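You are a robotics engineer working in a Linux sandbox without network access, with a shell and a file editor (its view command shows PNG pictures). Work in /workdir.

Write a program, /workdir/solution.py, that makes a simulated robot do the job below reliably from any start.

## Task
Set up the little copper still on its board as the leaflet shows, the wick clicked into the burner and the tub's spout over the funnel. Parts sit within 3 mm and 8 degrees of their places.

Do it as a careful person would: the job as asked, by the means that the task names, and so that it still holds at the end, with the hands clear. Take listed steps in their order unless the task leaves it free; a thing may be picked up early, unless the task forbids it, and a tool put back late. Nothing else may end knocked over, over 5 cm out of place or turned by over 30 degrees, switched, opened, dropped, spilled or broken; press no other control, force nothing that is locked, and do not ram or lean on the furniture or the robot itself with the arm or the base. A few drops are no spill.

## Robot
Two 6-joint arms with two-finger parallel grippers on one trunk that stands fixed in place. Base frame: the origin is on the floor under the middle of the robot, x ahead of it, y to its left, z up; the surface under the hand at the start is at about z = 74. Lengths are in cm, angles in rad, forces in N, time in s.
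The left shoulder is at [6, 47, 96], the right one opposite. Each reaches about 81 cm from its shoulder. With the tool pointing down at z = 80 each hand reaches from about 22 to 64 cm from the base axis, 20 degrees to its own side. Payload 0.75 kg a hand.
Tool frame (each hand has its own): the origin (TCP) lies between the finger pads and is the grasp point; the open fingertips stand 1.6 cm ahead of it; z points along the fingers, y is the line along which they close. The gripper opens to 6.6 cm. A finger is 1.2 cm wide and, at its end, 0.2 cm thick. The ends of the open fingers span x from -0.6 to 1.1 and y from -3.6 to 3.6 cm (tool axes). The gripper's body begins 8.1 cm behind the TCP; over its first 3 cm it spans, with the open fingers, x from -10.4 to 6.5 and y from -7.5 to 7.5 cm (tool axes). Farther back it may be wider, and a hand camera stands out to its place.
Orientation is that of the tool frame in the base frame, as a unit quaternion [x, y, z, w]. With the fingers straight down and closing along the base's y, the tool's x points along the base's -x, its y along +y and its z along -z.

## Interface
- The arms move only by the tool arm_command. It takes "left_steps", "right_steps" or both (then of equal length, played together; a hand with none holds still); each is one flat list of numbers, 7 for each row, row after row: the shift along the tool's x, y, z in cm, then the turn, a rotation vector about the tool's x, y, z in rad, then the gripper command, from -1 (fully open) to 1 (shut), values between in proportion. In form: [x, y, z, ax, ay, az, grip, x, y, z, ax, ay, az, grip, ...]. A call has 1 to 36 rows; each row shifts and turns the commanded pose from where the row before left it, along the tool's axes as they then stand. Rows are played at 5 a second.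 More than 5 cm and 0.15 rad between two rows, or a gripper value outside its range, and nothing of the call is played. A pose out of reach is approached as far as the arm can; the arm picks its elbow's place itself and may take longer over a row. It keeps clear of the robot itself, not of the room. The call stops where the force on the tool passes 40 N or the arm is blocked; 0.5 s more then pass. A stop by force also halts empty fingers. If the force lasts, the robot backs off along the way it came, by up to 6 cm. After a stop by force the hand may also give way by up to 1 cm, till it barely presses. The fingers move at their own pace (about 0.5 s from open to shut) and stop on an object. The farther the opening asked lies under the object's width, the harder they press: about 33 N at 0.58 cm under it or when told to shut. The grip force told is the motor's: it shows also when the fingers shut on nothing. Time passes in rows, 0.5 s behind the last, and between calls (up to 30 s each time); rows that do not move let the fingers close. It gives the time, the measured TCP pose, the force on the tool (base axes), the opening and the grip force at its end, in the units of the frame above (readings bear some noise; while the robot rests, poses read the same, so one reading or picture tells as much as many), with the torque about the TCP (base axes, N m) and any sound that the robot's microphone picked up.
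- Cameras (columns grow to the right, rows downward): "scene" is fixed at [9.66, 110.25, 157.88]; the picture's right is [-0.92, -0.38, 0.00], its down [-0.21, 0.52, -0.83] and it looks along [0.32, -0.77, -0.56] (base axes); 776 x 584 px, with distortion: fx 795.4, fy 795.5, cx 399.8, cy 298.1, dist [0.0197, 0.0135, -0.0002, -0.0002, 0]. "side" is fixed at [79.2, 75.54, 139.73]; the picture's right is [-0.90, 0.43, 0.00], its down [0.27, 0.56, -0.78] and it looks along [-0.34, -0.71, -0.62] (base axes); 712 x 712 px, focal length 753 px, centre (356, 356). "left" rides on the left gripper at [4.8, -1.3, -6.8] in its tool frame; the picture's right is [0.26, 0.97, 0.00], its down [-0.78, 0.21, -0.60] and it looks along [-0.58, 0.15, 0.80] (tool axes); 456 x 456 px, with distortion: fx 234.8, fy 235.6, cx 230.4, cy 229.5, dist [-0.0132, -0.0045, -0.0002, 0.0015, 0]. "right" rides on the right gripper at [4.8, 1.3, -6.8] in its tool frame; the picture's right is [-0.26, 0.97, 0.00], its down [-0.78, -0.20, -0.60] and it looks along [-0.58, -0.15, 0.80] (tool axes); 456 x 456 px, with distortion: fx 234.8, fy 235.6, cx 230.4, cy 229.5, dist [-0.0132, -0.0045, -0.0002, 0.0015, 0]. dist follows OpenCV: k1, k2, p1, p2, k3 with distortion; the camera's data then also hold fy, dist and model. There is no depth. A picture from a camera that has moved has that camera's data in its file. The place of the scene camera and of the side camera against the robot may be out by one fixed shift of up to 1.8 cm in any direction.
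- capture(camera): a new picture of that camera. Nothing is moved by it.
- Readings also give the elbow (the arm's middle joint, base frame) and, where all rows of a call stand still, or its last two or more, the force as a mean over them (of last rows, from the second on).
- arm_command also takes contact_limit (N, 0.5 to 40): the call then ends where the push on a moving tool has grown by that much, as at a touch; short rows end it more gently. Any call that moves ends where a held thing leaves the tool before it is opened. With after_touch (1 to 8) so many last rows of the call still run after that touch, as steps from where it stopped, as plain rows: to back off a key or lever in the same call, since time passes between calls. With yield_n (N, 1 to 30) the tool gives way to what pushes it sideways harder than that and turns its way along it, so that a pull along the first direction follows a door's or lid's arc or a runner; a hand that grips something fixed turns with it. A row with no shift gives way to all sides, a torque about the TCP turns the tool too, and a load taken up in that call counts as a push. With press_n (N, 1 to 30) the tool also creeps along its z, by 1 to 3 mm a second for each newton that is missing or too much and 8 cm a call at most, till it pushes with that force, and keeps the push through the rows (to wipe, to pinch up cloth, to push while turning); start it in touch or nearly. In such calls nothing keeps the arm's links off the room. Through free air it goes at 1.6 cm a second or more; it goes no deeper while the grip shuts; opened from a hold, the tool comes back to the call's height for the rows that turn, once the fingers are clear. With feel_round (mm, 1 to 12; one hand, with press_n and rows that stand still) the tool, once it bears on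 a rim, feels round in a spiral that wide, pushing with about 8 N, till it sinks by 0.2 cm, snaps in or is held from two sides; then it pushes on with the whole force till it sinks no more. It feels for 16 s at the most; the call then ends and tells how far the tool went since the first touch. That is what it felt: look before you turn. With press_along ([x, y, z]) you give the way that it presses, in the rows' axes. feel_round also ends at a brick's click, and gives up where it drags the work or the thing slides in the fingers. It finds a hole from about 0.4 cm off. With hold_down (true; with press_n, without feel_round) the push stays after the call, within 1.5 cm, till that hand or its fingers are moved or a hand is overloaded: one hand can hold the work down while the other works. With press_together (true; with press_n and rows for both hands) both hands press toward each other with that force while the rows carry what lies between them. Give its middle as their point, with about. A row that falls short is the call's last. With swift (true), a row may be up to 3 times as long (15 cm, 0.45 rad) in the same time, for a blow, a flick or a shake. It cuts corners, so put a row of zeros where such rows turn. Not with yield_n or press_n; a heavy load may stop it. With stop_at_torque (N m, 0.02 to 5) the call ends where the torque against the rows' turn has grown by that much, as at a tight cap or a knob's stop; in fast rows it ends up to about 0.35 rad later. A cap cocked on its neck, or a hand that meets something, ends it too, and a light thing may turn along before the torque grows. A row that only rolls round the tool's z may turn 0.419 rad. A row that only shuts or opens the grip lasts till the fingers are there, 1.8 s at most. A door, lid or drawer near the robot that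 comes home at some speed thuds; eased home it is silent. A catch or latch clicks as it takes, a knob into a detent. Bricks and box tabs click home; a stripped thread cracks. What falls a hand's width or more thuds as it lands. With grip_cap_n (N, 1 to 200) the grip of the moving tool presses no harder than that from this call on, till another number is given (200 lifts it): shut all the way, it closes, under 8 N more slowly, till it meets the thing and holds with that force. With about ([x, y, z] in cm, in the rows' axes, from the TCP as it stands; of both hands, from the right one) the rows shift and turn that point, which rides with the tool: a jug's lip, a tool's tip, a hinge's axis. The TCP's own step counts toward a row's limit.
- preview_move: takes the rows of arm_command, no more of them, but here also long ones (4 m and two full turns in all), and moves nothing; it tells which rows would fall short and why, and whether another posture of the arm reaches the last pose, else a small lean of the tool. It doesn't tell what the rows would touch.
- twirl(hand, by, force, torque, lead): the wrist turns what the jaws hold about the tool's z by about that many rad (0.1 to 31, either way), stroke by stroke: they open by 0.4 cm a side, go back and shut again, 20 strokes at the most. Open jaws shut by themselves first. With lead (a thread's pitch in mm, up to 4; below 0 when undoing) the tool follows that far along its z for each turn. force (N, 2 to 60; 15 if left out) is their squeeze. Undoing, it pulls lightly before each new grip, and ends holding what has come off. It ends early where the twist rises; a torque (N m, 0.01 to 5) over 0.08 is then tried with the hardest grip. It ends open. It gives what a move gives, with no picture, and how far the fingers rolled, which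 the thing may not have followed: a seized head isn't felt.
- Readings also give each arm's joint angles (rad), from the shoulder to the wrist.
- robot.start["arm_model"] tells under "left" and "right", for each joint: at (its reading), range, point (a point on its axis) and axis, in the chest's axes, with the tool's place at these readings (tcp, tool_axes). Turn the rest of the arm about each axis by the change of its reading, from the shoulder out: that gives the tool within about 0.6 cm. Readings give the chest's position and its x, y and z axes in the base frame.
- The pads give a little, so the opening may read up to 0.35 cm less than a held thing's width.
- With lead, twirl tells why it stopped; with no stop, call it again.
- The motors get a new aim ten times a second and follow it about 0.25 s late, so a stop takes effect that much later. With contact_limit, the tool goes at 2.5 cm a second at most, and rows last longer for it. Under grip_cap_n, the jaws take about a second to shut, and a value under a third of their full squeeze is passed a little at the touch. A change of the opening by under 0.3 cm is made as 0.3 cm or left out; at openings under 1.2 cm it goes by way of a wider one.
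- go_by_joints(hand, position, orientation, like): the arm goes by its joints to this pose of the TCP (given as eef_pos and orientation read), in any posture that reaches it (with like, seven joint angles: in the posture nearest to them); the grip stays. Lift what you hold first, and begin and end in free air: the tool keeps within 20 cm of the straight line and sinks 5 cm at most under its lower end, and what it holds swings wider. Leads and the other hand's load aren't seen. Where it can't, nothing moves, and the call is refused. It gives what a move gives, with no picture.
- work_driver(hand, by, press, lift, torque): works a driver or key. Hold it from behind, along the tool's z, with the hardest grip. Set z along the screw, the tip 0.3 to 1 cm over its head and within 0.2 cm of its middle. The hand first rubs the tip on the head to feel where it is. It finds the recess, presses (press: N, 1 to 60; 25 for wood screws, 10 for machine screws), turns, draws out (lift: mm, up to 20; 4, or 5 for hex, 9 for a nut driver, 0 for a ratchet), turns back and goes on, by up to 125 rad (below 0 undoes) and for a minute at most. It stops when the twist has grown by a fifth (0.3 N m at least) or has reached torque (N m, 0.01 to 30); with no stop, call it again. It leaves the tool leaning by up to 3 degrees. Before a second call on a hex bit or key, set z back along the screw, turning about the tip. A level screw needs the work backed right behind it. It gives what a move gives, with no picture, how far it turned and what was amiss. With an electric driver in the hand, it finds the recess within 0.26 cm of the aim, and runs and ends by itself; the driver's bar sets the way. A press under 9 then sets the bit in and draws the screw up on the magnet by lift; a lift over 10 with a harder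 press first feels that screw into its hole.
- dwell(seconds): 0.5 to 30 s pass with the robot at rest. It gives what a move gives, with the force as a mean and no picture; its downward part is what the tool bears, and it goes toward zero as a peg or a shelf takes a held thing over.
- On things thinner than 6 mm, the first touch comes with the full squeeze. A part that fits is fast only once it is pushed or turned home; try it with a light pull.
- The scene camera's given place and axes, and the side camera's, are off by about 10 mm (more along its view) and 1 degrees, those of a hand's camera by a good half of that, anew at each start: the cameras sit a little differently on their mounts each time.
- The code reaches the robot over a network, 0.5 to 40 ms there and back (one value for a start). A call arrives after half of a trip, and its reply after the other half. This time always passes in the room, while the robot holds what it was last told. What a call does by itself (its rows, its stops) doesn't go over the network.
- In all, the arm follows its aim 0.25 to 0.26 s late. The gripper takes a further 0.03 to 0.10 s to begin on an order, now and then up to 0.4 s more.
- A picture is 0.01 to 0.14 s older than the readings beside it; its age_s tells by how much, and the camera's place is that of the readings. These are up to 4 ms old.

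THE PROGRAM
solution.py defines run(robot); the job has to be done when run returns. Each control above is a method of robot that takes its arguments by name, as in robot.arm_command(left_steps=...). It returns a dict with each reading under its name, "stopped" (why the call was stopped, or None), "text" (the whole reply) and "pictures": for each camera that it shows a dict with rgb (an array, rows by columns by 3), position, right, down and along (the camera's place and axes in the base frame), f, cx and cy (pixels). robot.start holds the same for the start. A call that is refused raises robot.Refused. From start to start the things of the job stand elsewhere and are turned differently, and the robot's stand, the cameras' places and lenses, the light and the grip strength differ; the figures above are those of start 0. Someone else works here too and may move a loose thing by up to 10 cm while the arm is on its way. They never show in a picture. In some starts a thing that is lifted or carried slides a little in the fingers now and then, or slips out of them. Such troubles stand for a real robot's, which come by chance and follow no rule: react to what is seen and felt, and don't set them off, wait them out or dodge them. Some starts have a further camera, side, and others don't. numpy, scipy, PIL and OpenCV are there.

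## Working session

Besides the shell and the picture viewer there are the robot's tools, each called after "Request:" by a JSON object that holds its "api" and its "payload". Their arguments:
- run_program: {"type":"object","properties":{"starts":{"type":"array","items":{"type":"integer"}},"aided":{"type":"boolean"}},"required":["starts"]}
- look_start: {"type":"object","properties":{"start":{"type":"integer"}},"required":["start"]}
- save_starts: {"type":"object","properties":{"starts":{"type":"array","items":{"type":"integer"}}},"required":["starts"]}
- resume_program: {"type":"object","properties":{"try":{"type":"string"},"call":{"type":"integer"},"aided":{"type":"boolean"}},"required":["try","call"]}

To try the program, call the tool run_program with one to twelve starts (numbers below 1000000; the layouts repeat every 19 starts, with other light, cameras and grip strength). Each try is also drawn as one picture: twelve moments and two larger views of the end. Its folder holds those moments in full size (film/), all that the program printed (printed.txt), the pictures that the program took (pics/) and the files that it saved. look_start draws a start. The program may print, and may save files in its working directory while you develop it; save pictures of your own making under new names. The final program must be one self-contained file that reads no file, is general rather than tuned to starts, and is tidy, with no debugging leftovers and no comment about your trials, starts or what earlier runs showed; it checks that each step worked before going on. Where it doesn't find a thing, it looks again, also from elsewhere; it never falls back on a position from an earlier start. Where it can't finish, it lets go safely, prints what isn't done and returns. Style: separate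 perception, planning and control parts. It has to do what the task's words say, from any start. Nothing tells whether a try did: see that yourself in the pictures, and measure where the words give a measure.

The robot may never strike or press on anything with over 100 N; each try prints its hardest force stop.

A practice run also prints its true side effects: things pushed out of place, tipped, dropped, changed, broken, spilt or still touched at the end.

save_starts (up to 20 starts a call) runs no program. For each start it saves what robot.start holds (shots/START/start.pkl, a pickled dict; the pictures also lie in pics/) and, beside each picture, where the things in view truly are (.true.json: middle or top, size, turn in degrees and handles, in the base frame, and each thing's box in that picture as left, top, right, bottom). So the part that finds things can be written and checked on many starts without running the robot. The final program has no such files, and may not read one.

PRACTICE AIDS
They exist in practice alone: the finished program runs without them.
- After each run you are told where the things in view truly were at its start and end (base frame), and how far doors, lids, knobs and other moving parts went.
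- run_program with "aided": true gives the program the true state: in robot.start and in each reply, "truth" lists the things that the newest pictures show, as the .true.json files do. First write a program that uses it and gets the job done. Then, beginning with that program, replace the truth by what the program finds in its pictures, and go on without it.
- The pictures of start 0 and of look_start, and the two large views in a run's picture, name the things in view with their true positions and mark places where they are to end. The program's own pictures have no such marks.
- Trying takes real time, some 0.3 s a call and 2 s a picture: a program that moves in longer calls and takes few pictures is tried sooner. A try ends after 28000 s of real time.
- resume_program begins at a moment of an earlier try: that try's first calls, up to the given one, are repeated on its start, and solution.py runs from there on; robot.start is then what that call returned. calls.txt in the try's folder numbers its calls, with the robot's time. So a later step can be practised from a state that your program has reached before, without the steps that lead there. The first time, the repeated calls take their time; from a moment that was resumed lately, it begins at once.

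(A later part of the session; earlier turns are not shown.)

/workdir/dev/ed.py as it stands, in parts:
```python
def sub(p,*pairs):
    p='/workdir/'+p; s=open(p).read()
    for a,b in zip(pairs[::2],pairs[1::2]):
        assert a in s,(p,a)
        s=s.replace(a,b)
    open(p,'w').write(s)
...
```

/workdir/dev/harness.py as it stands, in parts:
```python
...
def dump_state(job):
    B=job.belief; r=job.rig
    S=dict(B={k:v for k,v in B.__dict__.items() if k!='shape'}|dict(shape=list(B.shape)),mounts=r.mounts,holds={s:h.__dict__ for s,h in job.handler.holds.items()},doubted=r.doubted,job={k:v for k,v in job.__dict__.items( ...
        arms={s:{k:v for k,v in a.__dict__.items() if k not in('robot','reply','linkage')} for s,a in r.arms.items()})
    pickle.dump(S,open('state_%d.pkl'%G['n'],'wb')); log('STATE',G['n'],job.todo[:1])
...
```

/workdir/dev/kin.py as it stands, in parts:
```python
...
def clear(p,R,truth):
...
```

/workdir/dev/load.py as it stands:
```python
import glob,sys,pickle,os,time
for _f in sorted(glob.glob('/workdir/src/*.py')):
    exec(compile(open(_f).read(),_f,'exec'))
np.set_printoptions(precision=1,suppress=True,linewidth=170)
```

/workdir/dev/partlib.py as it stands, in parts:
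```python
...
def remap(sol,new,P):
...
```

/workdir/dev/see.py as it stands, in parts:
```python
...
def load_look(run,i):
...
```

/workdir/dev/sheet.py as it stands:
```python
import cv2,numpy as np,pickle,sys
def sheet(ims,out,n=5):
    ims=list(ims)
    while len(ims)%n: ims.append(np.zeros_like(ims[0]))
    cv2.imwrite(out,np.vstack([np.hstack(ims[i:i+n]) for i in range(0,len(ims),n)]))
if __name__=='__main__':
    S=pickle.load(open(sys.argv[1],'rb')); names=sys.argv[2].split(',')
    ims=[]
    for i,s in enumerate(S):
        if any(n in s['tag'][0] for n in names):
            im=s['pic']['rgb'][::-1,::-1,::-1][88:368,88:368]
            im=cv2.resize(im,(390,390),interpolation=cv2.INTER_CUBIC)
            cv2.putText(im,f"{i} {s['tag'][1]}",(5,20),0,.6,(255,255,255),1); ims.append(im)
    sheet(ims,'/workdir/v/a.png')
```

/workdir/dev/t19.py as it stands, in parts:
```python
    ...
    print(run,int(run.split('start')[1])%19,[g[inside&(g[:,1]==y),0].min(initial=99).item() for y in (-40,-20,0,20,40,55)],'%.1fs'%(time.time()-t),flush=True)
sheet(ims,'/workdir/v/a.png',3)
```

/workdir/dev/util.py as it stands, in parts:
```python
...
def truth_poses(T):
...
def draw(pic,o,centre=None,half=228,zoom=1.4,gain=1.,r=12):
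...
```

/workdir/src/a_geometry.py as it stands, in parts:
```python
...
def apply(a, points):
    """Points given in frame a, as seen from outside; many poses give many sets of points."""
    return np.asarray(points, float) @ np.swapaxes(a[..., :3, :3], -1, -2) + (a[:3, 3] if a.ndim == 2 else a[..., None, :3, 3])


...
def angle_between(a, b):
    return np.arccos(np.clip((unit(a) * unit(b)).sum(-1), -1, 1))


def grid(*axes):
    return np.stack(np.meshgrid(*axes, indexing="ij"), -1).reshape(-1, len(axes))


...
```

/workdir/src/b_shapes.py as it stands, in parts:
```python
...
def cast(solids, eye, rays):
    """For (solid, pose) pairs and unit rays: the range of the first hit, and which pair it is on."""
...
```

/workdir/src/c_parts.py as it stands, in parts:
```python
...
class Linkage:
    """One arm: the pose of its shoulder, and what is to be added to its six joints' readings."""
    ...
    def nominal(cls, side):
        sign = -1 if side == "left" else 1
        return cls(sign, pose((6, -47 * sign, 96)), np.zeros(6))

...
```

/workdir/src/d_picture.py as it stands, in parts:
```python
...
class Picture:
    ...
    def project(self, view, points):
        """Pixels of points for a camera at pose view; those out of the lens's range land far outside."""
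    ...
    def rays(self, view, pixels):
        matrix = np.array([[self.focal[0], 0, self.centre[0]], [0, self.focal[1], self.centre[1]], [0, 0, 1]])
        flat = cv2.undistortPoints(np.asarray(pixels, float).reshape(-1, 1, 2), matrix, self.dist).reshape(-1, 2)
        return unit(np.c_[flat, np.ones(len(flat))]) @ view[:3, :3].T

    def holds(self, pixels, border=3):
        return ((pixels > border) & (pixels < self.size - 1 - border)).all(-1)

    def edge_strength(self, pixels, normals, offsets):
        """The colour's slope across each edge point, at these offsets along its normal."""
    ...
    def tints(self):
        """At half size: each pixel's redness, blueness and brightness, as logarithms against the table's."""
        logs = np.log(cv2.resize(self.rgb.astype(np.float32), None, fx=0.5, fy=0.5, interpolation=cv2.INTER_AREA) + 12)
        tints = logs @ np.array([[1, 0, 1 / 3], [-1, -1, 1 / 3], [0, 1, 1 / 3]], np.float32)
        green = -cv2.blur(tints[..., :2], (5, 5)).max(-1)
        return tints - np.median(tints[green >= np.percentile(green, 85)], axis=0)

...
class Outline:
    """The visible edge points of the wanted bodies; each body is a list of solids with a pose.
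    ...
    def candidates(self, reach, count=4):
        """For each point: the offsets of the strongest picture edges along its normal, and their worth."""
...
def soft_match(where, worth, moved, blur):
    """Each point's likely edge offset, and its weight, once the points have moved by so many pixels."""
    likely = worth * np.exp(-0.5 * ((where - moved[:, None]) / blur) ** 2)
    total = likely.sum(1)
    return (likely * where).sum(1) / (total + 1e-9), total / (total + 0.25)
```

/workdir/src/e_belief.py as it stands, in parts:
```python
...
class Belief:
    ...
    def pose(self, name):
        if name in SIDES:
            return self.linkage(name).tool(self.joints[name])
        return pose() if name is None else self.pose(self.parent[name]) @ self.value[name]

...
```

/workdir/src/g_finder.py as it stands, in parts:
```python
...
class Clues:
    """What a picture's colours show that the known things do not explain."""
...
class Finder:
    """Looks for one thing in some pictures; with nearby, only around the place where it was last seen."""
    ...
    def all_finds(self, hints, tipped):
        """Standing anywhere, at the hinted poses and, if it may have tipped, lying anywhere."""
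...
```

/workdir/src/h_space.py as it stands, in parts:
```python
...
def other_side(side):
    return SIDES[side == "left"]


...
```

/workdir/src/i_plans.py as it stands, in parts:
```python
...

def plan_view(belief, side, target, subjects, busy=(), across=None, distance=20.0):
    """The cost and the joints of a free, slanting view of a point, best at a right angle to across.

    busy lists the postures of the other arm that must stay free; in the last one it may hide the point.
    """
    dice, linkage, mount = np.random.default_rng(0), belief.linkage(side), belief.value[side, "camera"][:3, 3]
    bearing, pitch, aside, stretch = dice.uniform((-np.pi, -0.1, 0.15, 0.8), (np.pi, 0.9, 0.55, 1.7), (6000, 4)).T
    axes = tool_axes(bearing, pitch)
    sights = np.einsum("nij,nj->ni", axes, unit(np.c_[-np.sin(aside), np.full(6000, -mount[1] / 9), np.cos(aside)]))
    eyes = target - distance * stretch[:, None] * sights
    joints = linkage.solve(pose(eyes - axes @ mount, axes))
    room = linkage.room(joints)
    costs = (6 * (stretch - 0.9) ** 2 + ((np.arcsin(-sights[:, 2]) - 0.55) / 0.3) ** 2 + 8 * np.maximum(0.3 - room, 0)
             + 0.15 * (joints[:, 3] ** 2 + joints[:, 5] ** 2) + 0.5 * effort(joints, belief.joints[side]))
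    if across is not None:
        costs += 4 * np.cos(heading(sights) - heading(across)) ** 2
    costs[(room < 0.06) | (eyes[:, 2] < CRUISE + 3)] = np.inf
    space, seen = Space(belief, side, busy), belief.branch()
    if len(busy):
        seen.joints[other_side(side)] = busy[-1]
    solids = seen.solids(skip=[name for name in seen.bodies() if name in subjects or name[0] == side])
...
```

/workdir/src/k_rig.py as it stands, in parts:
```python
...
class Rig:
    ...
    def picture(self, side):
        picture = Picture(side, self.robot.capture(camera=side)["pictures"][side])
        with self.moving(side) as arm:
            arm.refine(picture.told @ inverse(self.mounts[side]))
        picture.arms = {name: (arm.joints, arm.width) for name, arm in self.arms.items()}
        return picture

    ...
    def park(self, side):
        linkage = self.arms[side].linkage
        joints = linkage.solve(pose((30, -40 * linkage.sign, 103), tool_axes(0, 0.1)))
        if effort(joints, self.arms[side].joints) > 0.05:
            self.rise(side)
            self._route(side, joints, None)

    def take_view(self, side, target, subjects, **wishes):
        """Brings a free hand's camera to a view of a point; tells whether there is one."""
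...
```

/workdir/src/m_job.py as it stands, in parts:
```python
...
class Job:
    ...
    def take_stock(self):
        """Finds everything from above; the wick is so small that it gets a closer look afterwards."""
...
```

```bash
cd /workdir && cat > dev/wk4.py <<'E'
exec(open('/workdir/dev/util.py').read())
D=sorted(sum([pickle.load(open(f,'rb')) for f in sys.argv[1:]],[]),key=lambda d:d[0]); rows=[]
def region(p,view,depth,place):
    fg=np.clip((p.tints[...,:2]@np.array([.18,.13])/(.18**2+.13**2)-.3)/.4,0,1)
    mid=apply(place,np.array([0,0,1.3])); c=p.project(view,mid); r=2.0*p.focal[0]/np.linalg.norm(mid-view[:3,3])
    px=grid(np.arange(-r,r,1.),np.arange(-r,r,1.)); px=px[np.linalg.norm(px,axis=1)<r]+c; px=px[p.holds(px)]
    x,y=(px.T+.5).astype(int)//2; free=depth[y,x]>999; px=px[free]
    if len(px)<10: return 0,0,0
    f=cv2.remap(fg.astype(np.float32),((px[:,None]-.5)/2).astype(np.float32),None,cv2.INTER_LINEAR)[:,0]
    m=cast([(s,place@s.place) for s in SHAPES['wick']],view[:3,3],p.rays(view,px))[1]>=0
    return (f*~m).sum()/(f.sum()+20),((1-f)*m).sum()/(m.sum()+20),free.mean()
for ci,run,state,T,P,fs in D:
    pics=[Picture(s,d) for s,d,*_ in P]; mid=apply(T,np.array([0,0,1.3])); R=[]
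    ax=T[:3,2] if state==24 or ci in(48,49,54) else fs[0][1][:3,2]
    for mark,place,rec in fs:
        if not rec: continue
        d=np.linalg.norm(apply(place,np.array([0,0,1.3]))-mid); a=angle_between(place[:3,2],ax)/DEG
        v=np.mean([region(pics[i],P[i][2],P[i][3],pl) for i,pl,_ in rec],0)
        R.append((d<3 and a<18,mark,*v[:2],abs(place[2,2])>.2,np.mean([s for *_,s in rec])))
    rows.append((ci,np.array(R,float)))
pickle.dump(rows,open('/tmp/wkrows.pkl','wb'))
def margins(a,b,c):
    out=[]
    for ci,R in rows:
        m=R[:,1]-a*R[:,2]-b*R[:,3]-c*R[:,4]; ok=R[:,0]>0
        if ok.any() and (~ok).any(): out.append((m[ok].max()-m[~ok].max(),ci,m[ok].max()))
    return sorted(out)
for a,b,c in [(0,0,0),(0,0,.06),(1,0,0),(2,0,0),(0,1,0),(1,.5,0),(1,1,0),(2,1,0),(1,.5,.06),(2,1,.06),(2,.5,.08)]:
    M=margins(a,b,c); print(a,b,c,' '.join('%d:%.0f'%(ci,100*m) for m,ci,_ in M[:9]),'| median %.0f'%(100*np.median([m for m,*_ in M])),'lowest ok %.2f'%min(x for *_,x in M))
E
python dev/wk4.py dev/wk2_0.pkl dev/wk2_1.pkl
```

```text
0 0 0 41:-7 53:-7 33:-4 18:-4 29:-1 48:-1 39:3 44:4 47:4 | median 15 lowest ok 0.68
0 0 0.06 41:-7 33:-4 53:-1 18:2 29:5 48:5 34:9 39:9 20:9 | median 21 lowest ok 0.66
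1 0 0 41:-18 53:-7 18:-3 48:-2 29:1 51:1 47:5 44:5 20:7 | median 20 lowest ok 0.45
2 0 0 41:-29 53:-8 51:-7 48:-4 18:-3 29:3 20:4 47:6 44:7 | median 25 lowest ok 0.23
0 1 0 41:-27 34:-25 53:-13 55:-12 51:-11 18:-9 16:-8 48:-6 33:-4 | median 17 lowest ok 0.22
1 0.5 0 41:-27 53:-10 51:-10 18:-6 48:-5 29:1 47:4 44:5 16:5 | median 21 lowest ok 0.22
1 1 0 41:-37 51:-21 53:-13 48:-8 18:-8 16:-6 34:-5 29:-0 55:1 | median 20 lowest ok -0.01
2 1 0 41:-48 51:-30 53:-14 48:-11 18:-8 16:-4 29:2 47:3 44:6 | median 23 lowest ok -0.23
1 0.5 0.06 41:-27 53:-4 51:-4 18:0 48:1 29:7 20:8 47:10 44:11 | median 25 lowest ok 0.22
2 1 0.06 41:-48 51:-24 53:-8 48:-5 18:-2 16:2 20:6 29:8 47:9 | median 27 lowest ok -0.23
2 0.5 0.08 41:-38 51:-10 53:-3 48:1 18:3 20:5 29:11 47:12 44:14 | median 30 lowest ok -0.00
```

```bash
cd /workdir && cat > dev/wk3.py <<'E'
exec(open('/workdir/dev/util.py').read())
D=sorted(sum([pickle.load(open(f,'rb')) for f in sys.argv[1].split(',')],[]),key=lambda d:d[0]); ims=[]
for ci,run,state,T,P,fs in D:
    if ci not in map(int,sys.argv[2:]): continue
    good=[f for f in fs if angle_between(f[1][:3,2],T[:3,2])<.3]; bad=[f for f in fs if angle_between(f[1][:3,2],T[:3,2])>=.3]
    for f,kind in ((good[:1],'ok'),(bad[:1],'bad'),(fs[:1],'raw')):
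      for i,place,v in sorted(f[0][2],key=lambda r:r[0]) if f else []:
        side,d,view,depth,main=P[i]; p=Picture(side,d); c=p.project(view,apply(place,np.array([0,0,1.3])))
        o=Outline(p,view,{None:(SHAPES['wick'],place)},[None]); im=draw(p,None if kind=='raw' else o,c,34,212/68,1.3,8); cv2.putText(im,'%d %s %.2f s%.2f'%(ci,kind,f[0][0],v),(3,14),0,.5,(255,255,255),1); ims.append(im)
sheet(ims,'/workdir/v/a.png',6)
E
python dev/wk3.py dev/wk2_0.pkl,dev/wk2_1.pkl 33 41 39
```

```text
(no output)
```

View /workdir/v/a.png

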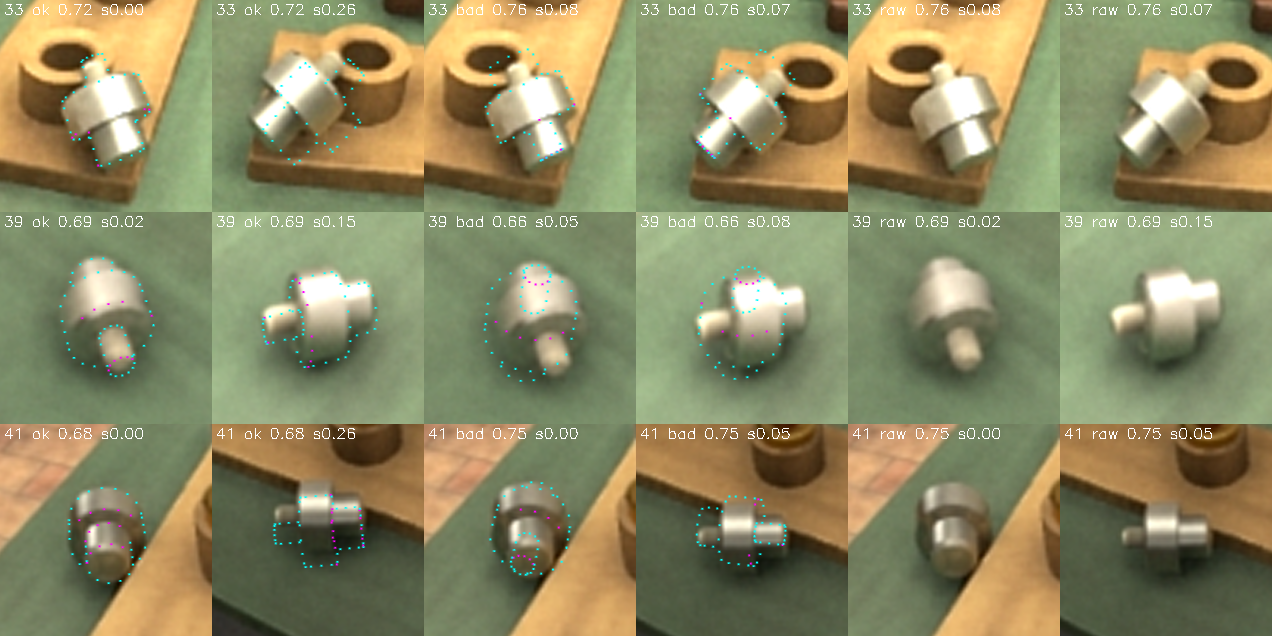

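```bash
cd /workdir && cat > dev/wk5.py <<'E'
# single steep pictures (the approach looks of the first pick): all attitudes checked, cached like wk2
exec(open('/workdir/dev/see.py').read().split("if __name__")[0])
import re
cv2.setNumThreads(1); part=int(sys.argv[1]); out=[]
REC=[]; _sp=Clues.spill
def sp(s,place): v=_sp(s,place); REC.append((0,place,v)); return v
Clues.spill=sp; _ch=Finder.check
def ch(s,*a):
    REC.clear(); f=_ch(s,*a); f.rec=list(REC); ALL.append(f); return f
Finder.check=ch
C=[c for c in pickle.load(open('/workdir/dev/wk.pkl','rb')) if c[1]==24 and '040_start8' not in c[0]]
for ci,(run,state,tags,T,t) in list(enumerate(C))[part::2]:
    L=open(f'/workdir/runs/{run}/log.txt').read().split('pick wick')
    if len(L)<2: continue
    for k,i in enumerate(re.findall(r' L(\d+) \w wick=',L[1])[:2]):
        B0,B,pics,w,TT=load_look(run,int(i)); B0.__dict__.setdefault('failed_grips',{}); B0.__dict__.setdefault('table_edges',np.array([(-1,0,24.5),(1,0,-75),(0,-1,-50),(0,1,-66.)]))
        if 'wick' not in TT or np.linalg.norm(TT['wick'][:3,3]-T[:3,3])>1: continue
        ALL=[]; f=Finder(B0,pics,'wick',True); f.all_finds([],True); fs=sorted(ALL,key=lambda x:-x.mark)[:25]; c=f.clues[0]; p=c.picture
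        out.append((10*ci+k,run,24,T,[(p.side,dict(rgb=p.rgb,f=p.focal[0],fy=p.focal[1],cx=p.centre[0],cy=p.centre[1],dist=p.dist,position=p.told[:3,3],right=p.told[:3,0],down=p.told[:3,1],along=p.told[:3,2]),c.view,c.depth,c.main)],[(x.mark,x.place,x.rec) for x in fs]))
pickle.dump(out,open(f'/workdir/dev/wk5_{part}.pkl','wb')); print(len(out))
E
(python dev/wk5.py 0 & python dev/wk5.py 1; wait); python dev/wk4.py dev/wk5_0.pkl dev/wk5_1.pkl
```

```text
41
42
0 0 0 171:-8 220:-5 170:-4 281:-3 60:-2 330:-1 210:-1 291:-0 10:0 | median 7 lowest ok 0.67
0 0 0.06 171:-2 220:1 170:2 281:3 60:4 330:5 210:5 291:6 10:6 | median 11 lowest ok 0.67
1 0 0 60:-6 281:-4 171:-3 170:-1 220:-1 10:0 330:0 401:0 140:1 | median 6 lowest ok 0.62
2 0 0 60:-9 281:-5 130:-2 90:-2 80:-1 170:-1 181:-0 140:-0 270:-0 | median 6 lowest ok 0.41
0 1 0 171:-9 101:-7 331:-6 170:-6 291:-4 220:-3 281:-3 141:-2 121:-1 | median 13 lowest ok 0.55
1 0.5 0 281:-4 171:-3 170:-2 60:-2 331:-1 291:-1 101:-0 220:-0 140:0 | median 9 lowest ok 0.60
1 1 0 331:-4 171:-4 281:-4 291:-3 170:-3 101:-3 141:-1 140:-1 121:-0 | median 11 lowest ok 0.51
2 1 0 281:-5 331:-3 170:-3 291:-2 60:-2 140:-2 101:-1 141:0 121:1 | median 11 lowest ok 0.32
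1 0.5 0.06 281:2 171:3 170:4 60:4 331:5 291:5 101:6 220:6 140:6 | median 14 lowest ok 0.60
2 1 0.06 281:1 331:3 170:3 291:4 60:4 140:4 101:5 141:6 261:7 | median 16 lowest ok 0.32
2 0.5 0.08 60:2 281:3 261:5 170:6 260:7 140:7 291:8 331:8 130:8 | median 16 lowest ok 0.36
```

```bash
cd /workdir && python - <<'E'
s=open('dev/wk4.py').read()
s=s.replace("np.mean([s for *_,s in rec])))","np.mean([s for *_,s in rec]),a))")
s=s.replace("if ok.any() and (~ok).any(): out.append((m[ok].max()-m[~ok].max(),ci,m[ok].max()))","bad=~ok&(R[:,6]>45)\n        if ok.any() and bad.any(): out.append((m[ok].max()-m[bad].max(),ci,m[ok].max()))")
s+="print('no ok:',[ci for ci,R in rows if not R[:,0].any()])\n"
open('dev/wk4.py','w').write(s)
E
python dev/wk4.py dev/wk5_0.pkl dev/wk5_1.pkl
```

```text
0 0 0 171:-8 220:-5 170:-4 281:-3 330:-1 210:-1 291:-0 10:0 11:0 | median 8 lowest ok 0.67
0 0 0.06 171:-2 220:1 170:2 281:3 330:5 210:5 291:6 10:6 11:6 | median 12 lowest ok 0.67
1 0 0 281:-4 171:-3 170:-1 220:-1 10:0 330:0 401:0 140:1 11:1 | median 9 lowest ok 0.62
2 0 0 281:-5 170:-1 140:-0 10:-0 401:-0 310:1 11:2 330:2 291:2 | median 8 lowest ok 0.41
0 1 0 171:-9 331:-6 170:-6 101:-5 291:-4 220:-3 281:-3 141:-2 140:0 | median 15 lowest ok 0.55
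1 0.5 0 281:-4 171:-3 170:-2 331:-1 291:-1 101:-0 220:-0 140:0 141:1 | median 14 lowest ok 0.60
1 1 0 331:-4 171:-4 281:-4 291:-3 170:-3 101:-3 141:-1 140:-1 220:1 | median 18 lowest ok 0.51
2 1 0 281:-5 331:-3 170:-3 291:-2 140:-2 101:-1 141:0 171:1 311:2 | median 17 lowest ok 0.32
1 0.5 0.06 281:2 171:3 170:4 331:5 291:5 101:6 220:6 140:6 141:7 | median 19 lowest ok 0.60
2 1 0.06 281:1 331:3 170:3 291:4 140:4 101:5 141:6 171:7 261:8 | median 23 lowest ok 0.32
2 0.5 0.08 281:3 261:6 170:6 140:7 291:8 331:8 101:9 401:9 10:10 | median 21 lowest ok 0.36
no ok: []
```

```bash
cd /workdir && python dev/wk3.py dev/wk5_0.pkl,dev/wk5_1.pkl 281 171 170 220 331 291 101 140
```

```text
(no output)
```

View /workdir/v/a.png

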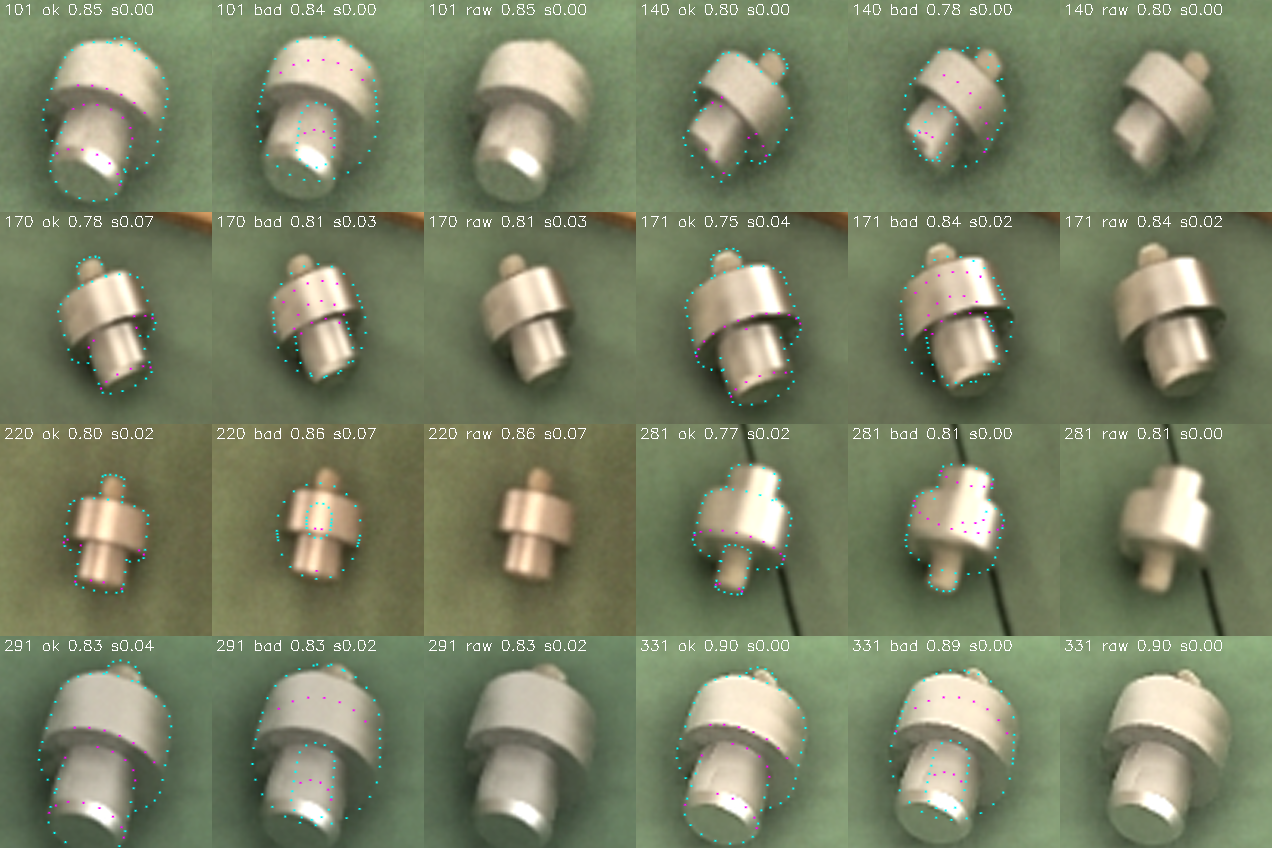

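```bash
cd /workdir && cat > dev/wk6.py <<'E'
exec(open('/workdir/dev/util.py').read())
exec(open('/workdir/dev/wk4.py').read().split('rows=[]\n')[1].split('for ci,run')[0])
def feats(p,view,place):
    o=Outline(p,view,{None:(SHAPES['wick'],place)},[None]); where,worth=o.candidates(3)
    if len(o.pixels)<5: return 0,0,0,0
    w=soft_match(where,worth,np.zeros(len(where)),.9)[1]; size=p.focal[0]/np.linalg.norm(place[:3,3]-view[:3,3])/4
    c=o.contour
    st=p.edge_strength(o.pixels,o.normals,np.array([-.7,0,.7])).max(1)
    return (w[~c]-.35).sum()/size/10,(w[c]-.35).sum()/size/10,w.mean()/.8-w[c].mean()/.8,(np.minimum(st,20)/20-.2).sum()/size/10
SETS={}
for tag in ('wk2','wk5'):
  D=sorted(sum([pickle.load(open(f'/workdir/dev/{tag}_{k}.pkl','rb')) for k in (0,1)],[]),key=lambda d:d[0]); rows=SETS[tag]=[]
  for ci,run,state,T,P,fs in D:
    pics=[Picture(s,d) for s,d,*_ in P]; mid=apply(T,np.array([0,0,1.3])); R=[]
    ax=T[:3,2] if state==24 or ci in(48,49,54) else fs[0][1][:3,2]
    for mark,place,rec in fs:
        if not rec: continue
        d=np.linalg.norm(apply(place,np.array([0,0,1.3]))-mid); a=angle_between(place[:3,2],ax)/DEG
        v=np.mean([region(pics[i],P[i][2],P[i][3],pl)[:2]+feats(pics[i],P[i][2],pl) for i,pl,_ in rec],0)
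        R.append((d<3 and a<18,a,mark,abs(place[2,2])>.2,*v))
    rows.append((ci,np.array(R,float)))
pickle.dump(SETS,open('/tmp/wkrows.pkl','wb'))
E
python dev/wk6.py; cat > dev/wk7.py <<'E'
import pickle,numpy as np
S=pickle.load(open('/tmp/wkrows.pkl','rb'))
def margins(rows,w):
    out=[]
    for ci,R in rows:
        m=R[:,2]+R[:,3:]@w; ok=R[:,0]>0; bad=~ok&(R[:,1]>45)
        if ok.any() and bad.any(): out.append((m[ok].max()-m[bad].max(),ci,m[ok].max()))
    return sorted(out)
# tilt, uncovered, empty, crease sum, contour sum, all-points mean, strength sum
for w in [(0,0,0,0,0,0,0),(-.06,0,0,0,0,0,0),(-.06,0,0,1,0,0,0),(-.06,0,0,0,0,1,0),(-.06,0,0,0,1,0,0),(-.06,0,0,0,0,0,.5),(-.06,0,0,1,0,0,.5),(-.06,-.5,-.3,1,0,0,0),(-.06,0,0,2,0,0,0),(-.1,0,0,1,0,0,0)]:
    print(w)
    for t,rows in S.items():
        M=margins(rows,np.array(w)); print('   ',t,' '.join('%d:%.0f'%(ci,100*m) for m,ci,_ in M[:8]),'| median %.0f'%(100*np.median([m for m,*_ in M])),'lowest %.2f'%min(x for *_,x in M))
E
python dev/wk7.py
```

```text
(0, 0, 0, 0, 0, 0, 0)
    wk2 41:-7 53:-7 33:-4 18:-4 29:-1 48:-1 39:3 44:4 | median 15 lowest 0.68
    wk5 171:-8 220:-5 170:-4 281:-3 330:-1 210:-1 291:-0 10:0 | median 8 lowest 0.67
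(-0.06, 0, 0, 0, 0, 0, 0)
    wk2 41:-7 33:-4 53:-1 18:2 29:5 48:5 34:9 39:9 | median 21 lowest 0.66
    wk5 171:-2 220:1 170:2 281:3 330:5 210:5 291:6 10:6 | median 12 lowest 0.67
(-0.06, 0, 0, 1, 0, 0, 0)
    wk2 33:-11 41:0 53:3 18:7 48:7 20:9 34:10 39:11 | median 24 lowest 0.68
    wk5 220:4 80:4 70:5 170:6 10:6 121:9 171:10 281:10 | median 17 lowest 0.67
(-0.06, 0, 0, 0, 0, 1, 0)
    wk2 41:-7 33:-6 53:4 18:8 29:8 39:8 44:9 48:10 | median 21 lowest 0.64
    wk5 220:-2 171:3 170:6 121:6 101:6 120:7 210:8 331:8 | median 15 lowest 0.67
(-0.06, 0, 0, 0, 1, 0, 0)
    wk2 41:-16 53:-7 33:-5 18:-3 48:4 29:5 20:14 47:15 | median 35 lowest 1.09
    wk5 210:2 330:3 331:4 221:4 220:4 60:5 291:6 101:6 | median 24 lowest 0.89
(-0.06, 0, 0, 0, 0, 0, 0.5)
    wk2 33:-11 48:-10 41:-9 18:-8 53:-8 29:-6 20:-0 47:2 | median 29 lowest 1.04
    wk5 170:0 220:3 121:3 350:3 171:4 190:7 210:8 221:8 | median 24 lowest 0.86
(-0.06, 0, 0, 1, 0, 0, 0.5)
    wk2 33:-18 48:-8 53:-4 18:-3 41:-2 29:-0 20:0 47:8 | median 34 lowest 1.11
    wk5 170:3 80:4 121:4 220:6 81:10 350:10 210:11 70:12 | median 29 lowest 0.86
(-0.06, -0.5, -0.3, 1, 0, 0, 0)
    wk2 41:-9 53:1 33:1 48:5 51:5 18:6 20:9 34:10 | median 27 lowest 0.55
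    wk5 220:7 10:7 80:8 170:9 281:9 101:11 140:11 11:12 | median 19 lowest 0.64
(-0.06, 0, 0, 2, 0, 0, 0)
    wk2 33:-17 53:7 41:7 48:9 34:11 18:12 20:12 39:14 | median 28 lowest 0.69
    wk5 81:-3 80:-2 70:-0 10:6 71:6 280:7 220:7 170:8 | median 21 lowest 0.67
(-0.1, 0, 0, 1, 0, 0, 0)
    wk2 33:-11 41:0 53:7 20:9 34:10 18:11 48:11 39:15 | median 27 lowest 0.64
    wk5 80:4 70:5 220:8 261:9 170:10 180:10 10:10 81:11 | median 19 lowest 0.67
```

```bash
cd /workdir && cat dev/ed.py && python - <<'E'
exec(open('dev/ed.py').read())
sub('i_plans.py','busy=(), across=None, distance=20.0):','busy=(), across=None, distance=20.0, slope=0.55):')
sub('i_plans.py','np.arcsin(-sights[:, 2]) - 0.55)','np.arcsin(-sights[:, 2]) - slope)')
E
cat > solution.py <<'F'
exec(open('/workdir/dev/harness.py').read())
@guarded
def run(robot):
    job=Job(robot); job.take_stock(); rig,B=job.rig,job.belief; dump_state(job)
    target,axis=B.pose('wick')[:3,3],B.pose('wick')[:3,2]; out={}
    side=min(SIDES,key=lambda s:np.linalg.norm(Linkage.nominal(s).base[:3,3]-target)); rig.park(other_side(side)); last=None
    for tag,across,slope in (('a',None,.55),('b','last',.55),('side',axis,.55),('end','last',.55),('mside',axis,.9),('mend','last',.9),('top',axis,1.3)):
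        if rig.take_view(side,target,['wick'],across=last if isinstance(across,str) else across,distance=16,slope=slope):
            p=rig.picture(side); last=target-B.pose((side,'camera'))[:3,3]
            out[tag]=(p.side,p.arms,dict(rgb=p.rgb,f=p.focal[0],fy=p.focal[1],cx=p.centre[0],cy=p.centre[1],dist=p.dist,position=p.told[:3,3],right=p.told[:3,0],down=p.told[:3,1],along=p.told[:3,2]))
    pickle.dump((out,truth_poses(robot.start['truth'])|G['truth']),open('views.pkl','wb'))
F
```

```text
def sub(p,*pairs):
    p='/workdir/'+p; s=open(p).read()
    for a,b in zip(pairs[::2],pairs[1::2]):
        assert a in s,(p,a)
        s=s.replace(a,b)
    open(p,'w').write(s)
def between(p,a,b,new):
    p='/workdir/'+p; s=open(p).read(); i=s.index(a); j=s.index(b,i) if b else len(s)
    open(p,'w').write(s[:i]+new+s[j:])Traceback (most recent call last):
  File "<stdin>", line 2, in <module>
  File "<string>", line 2, in sub
FileNotFoundError: [Errno 2] No such file or directory: '/workdir/i_plans.py'
```

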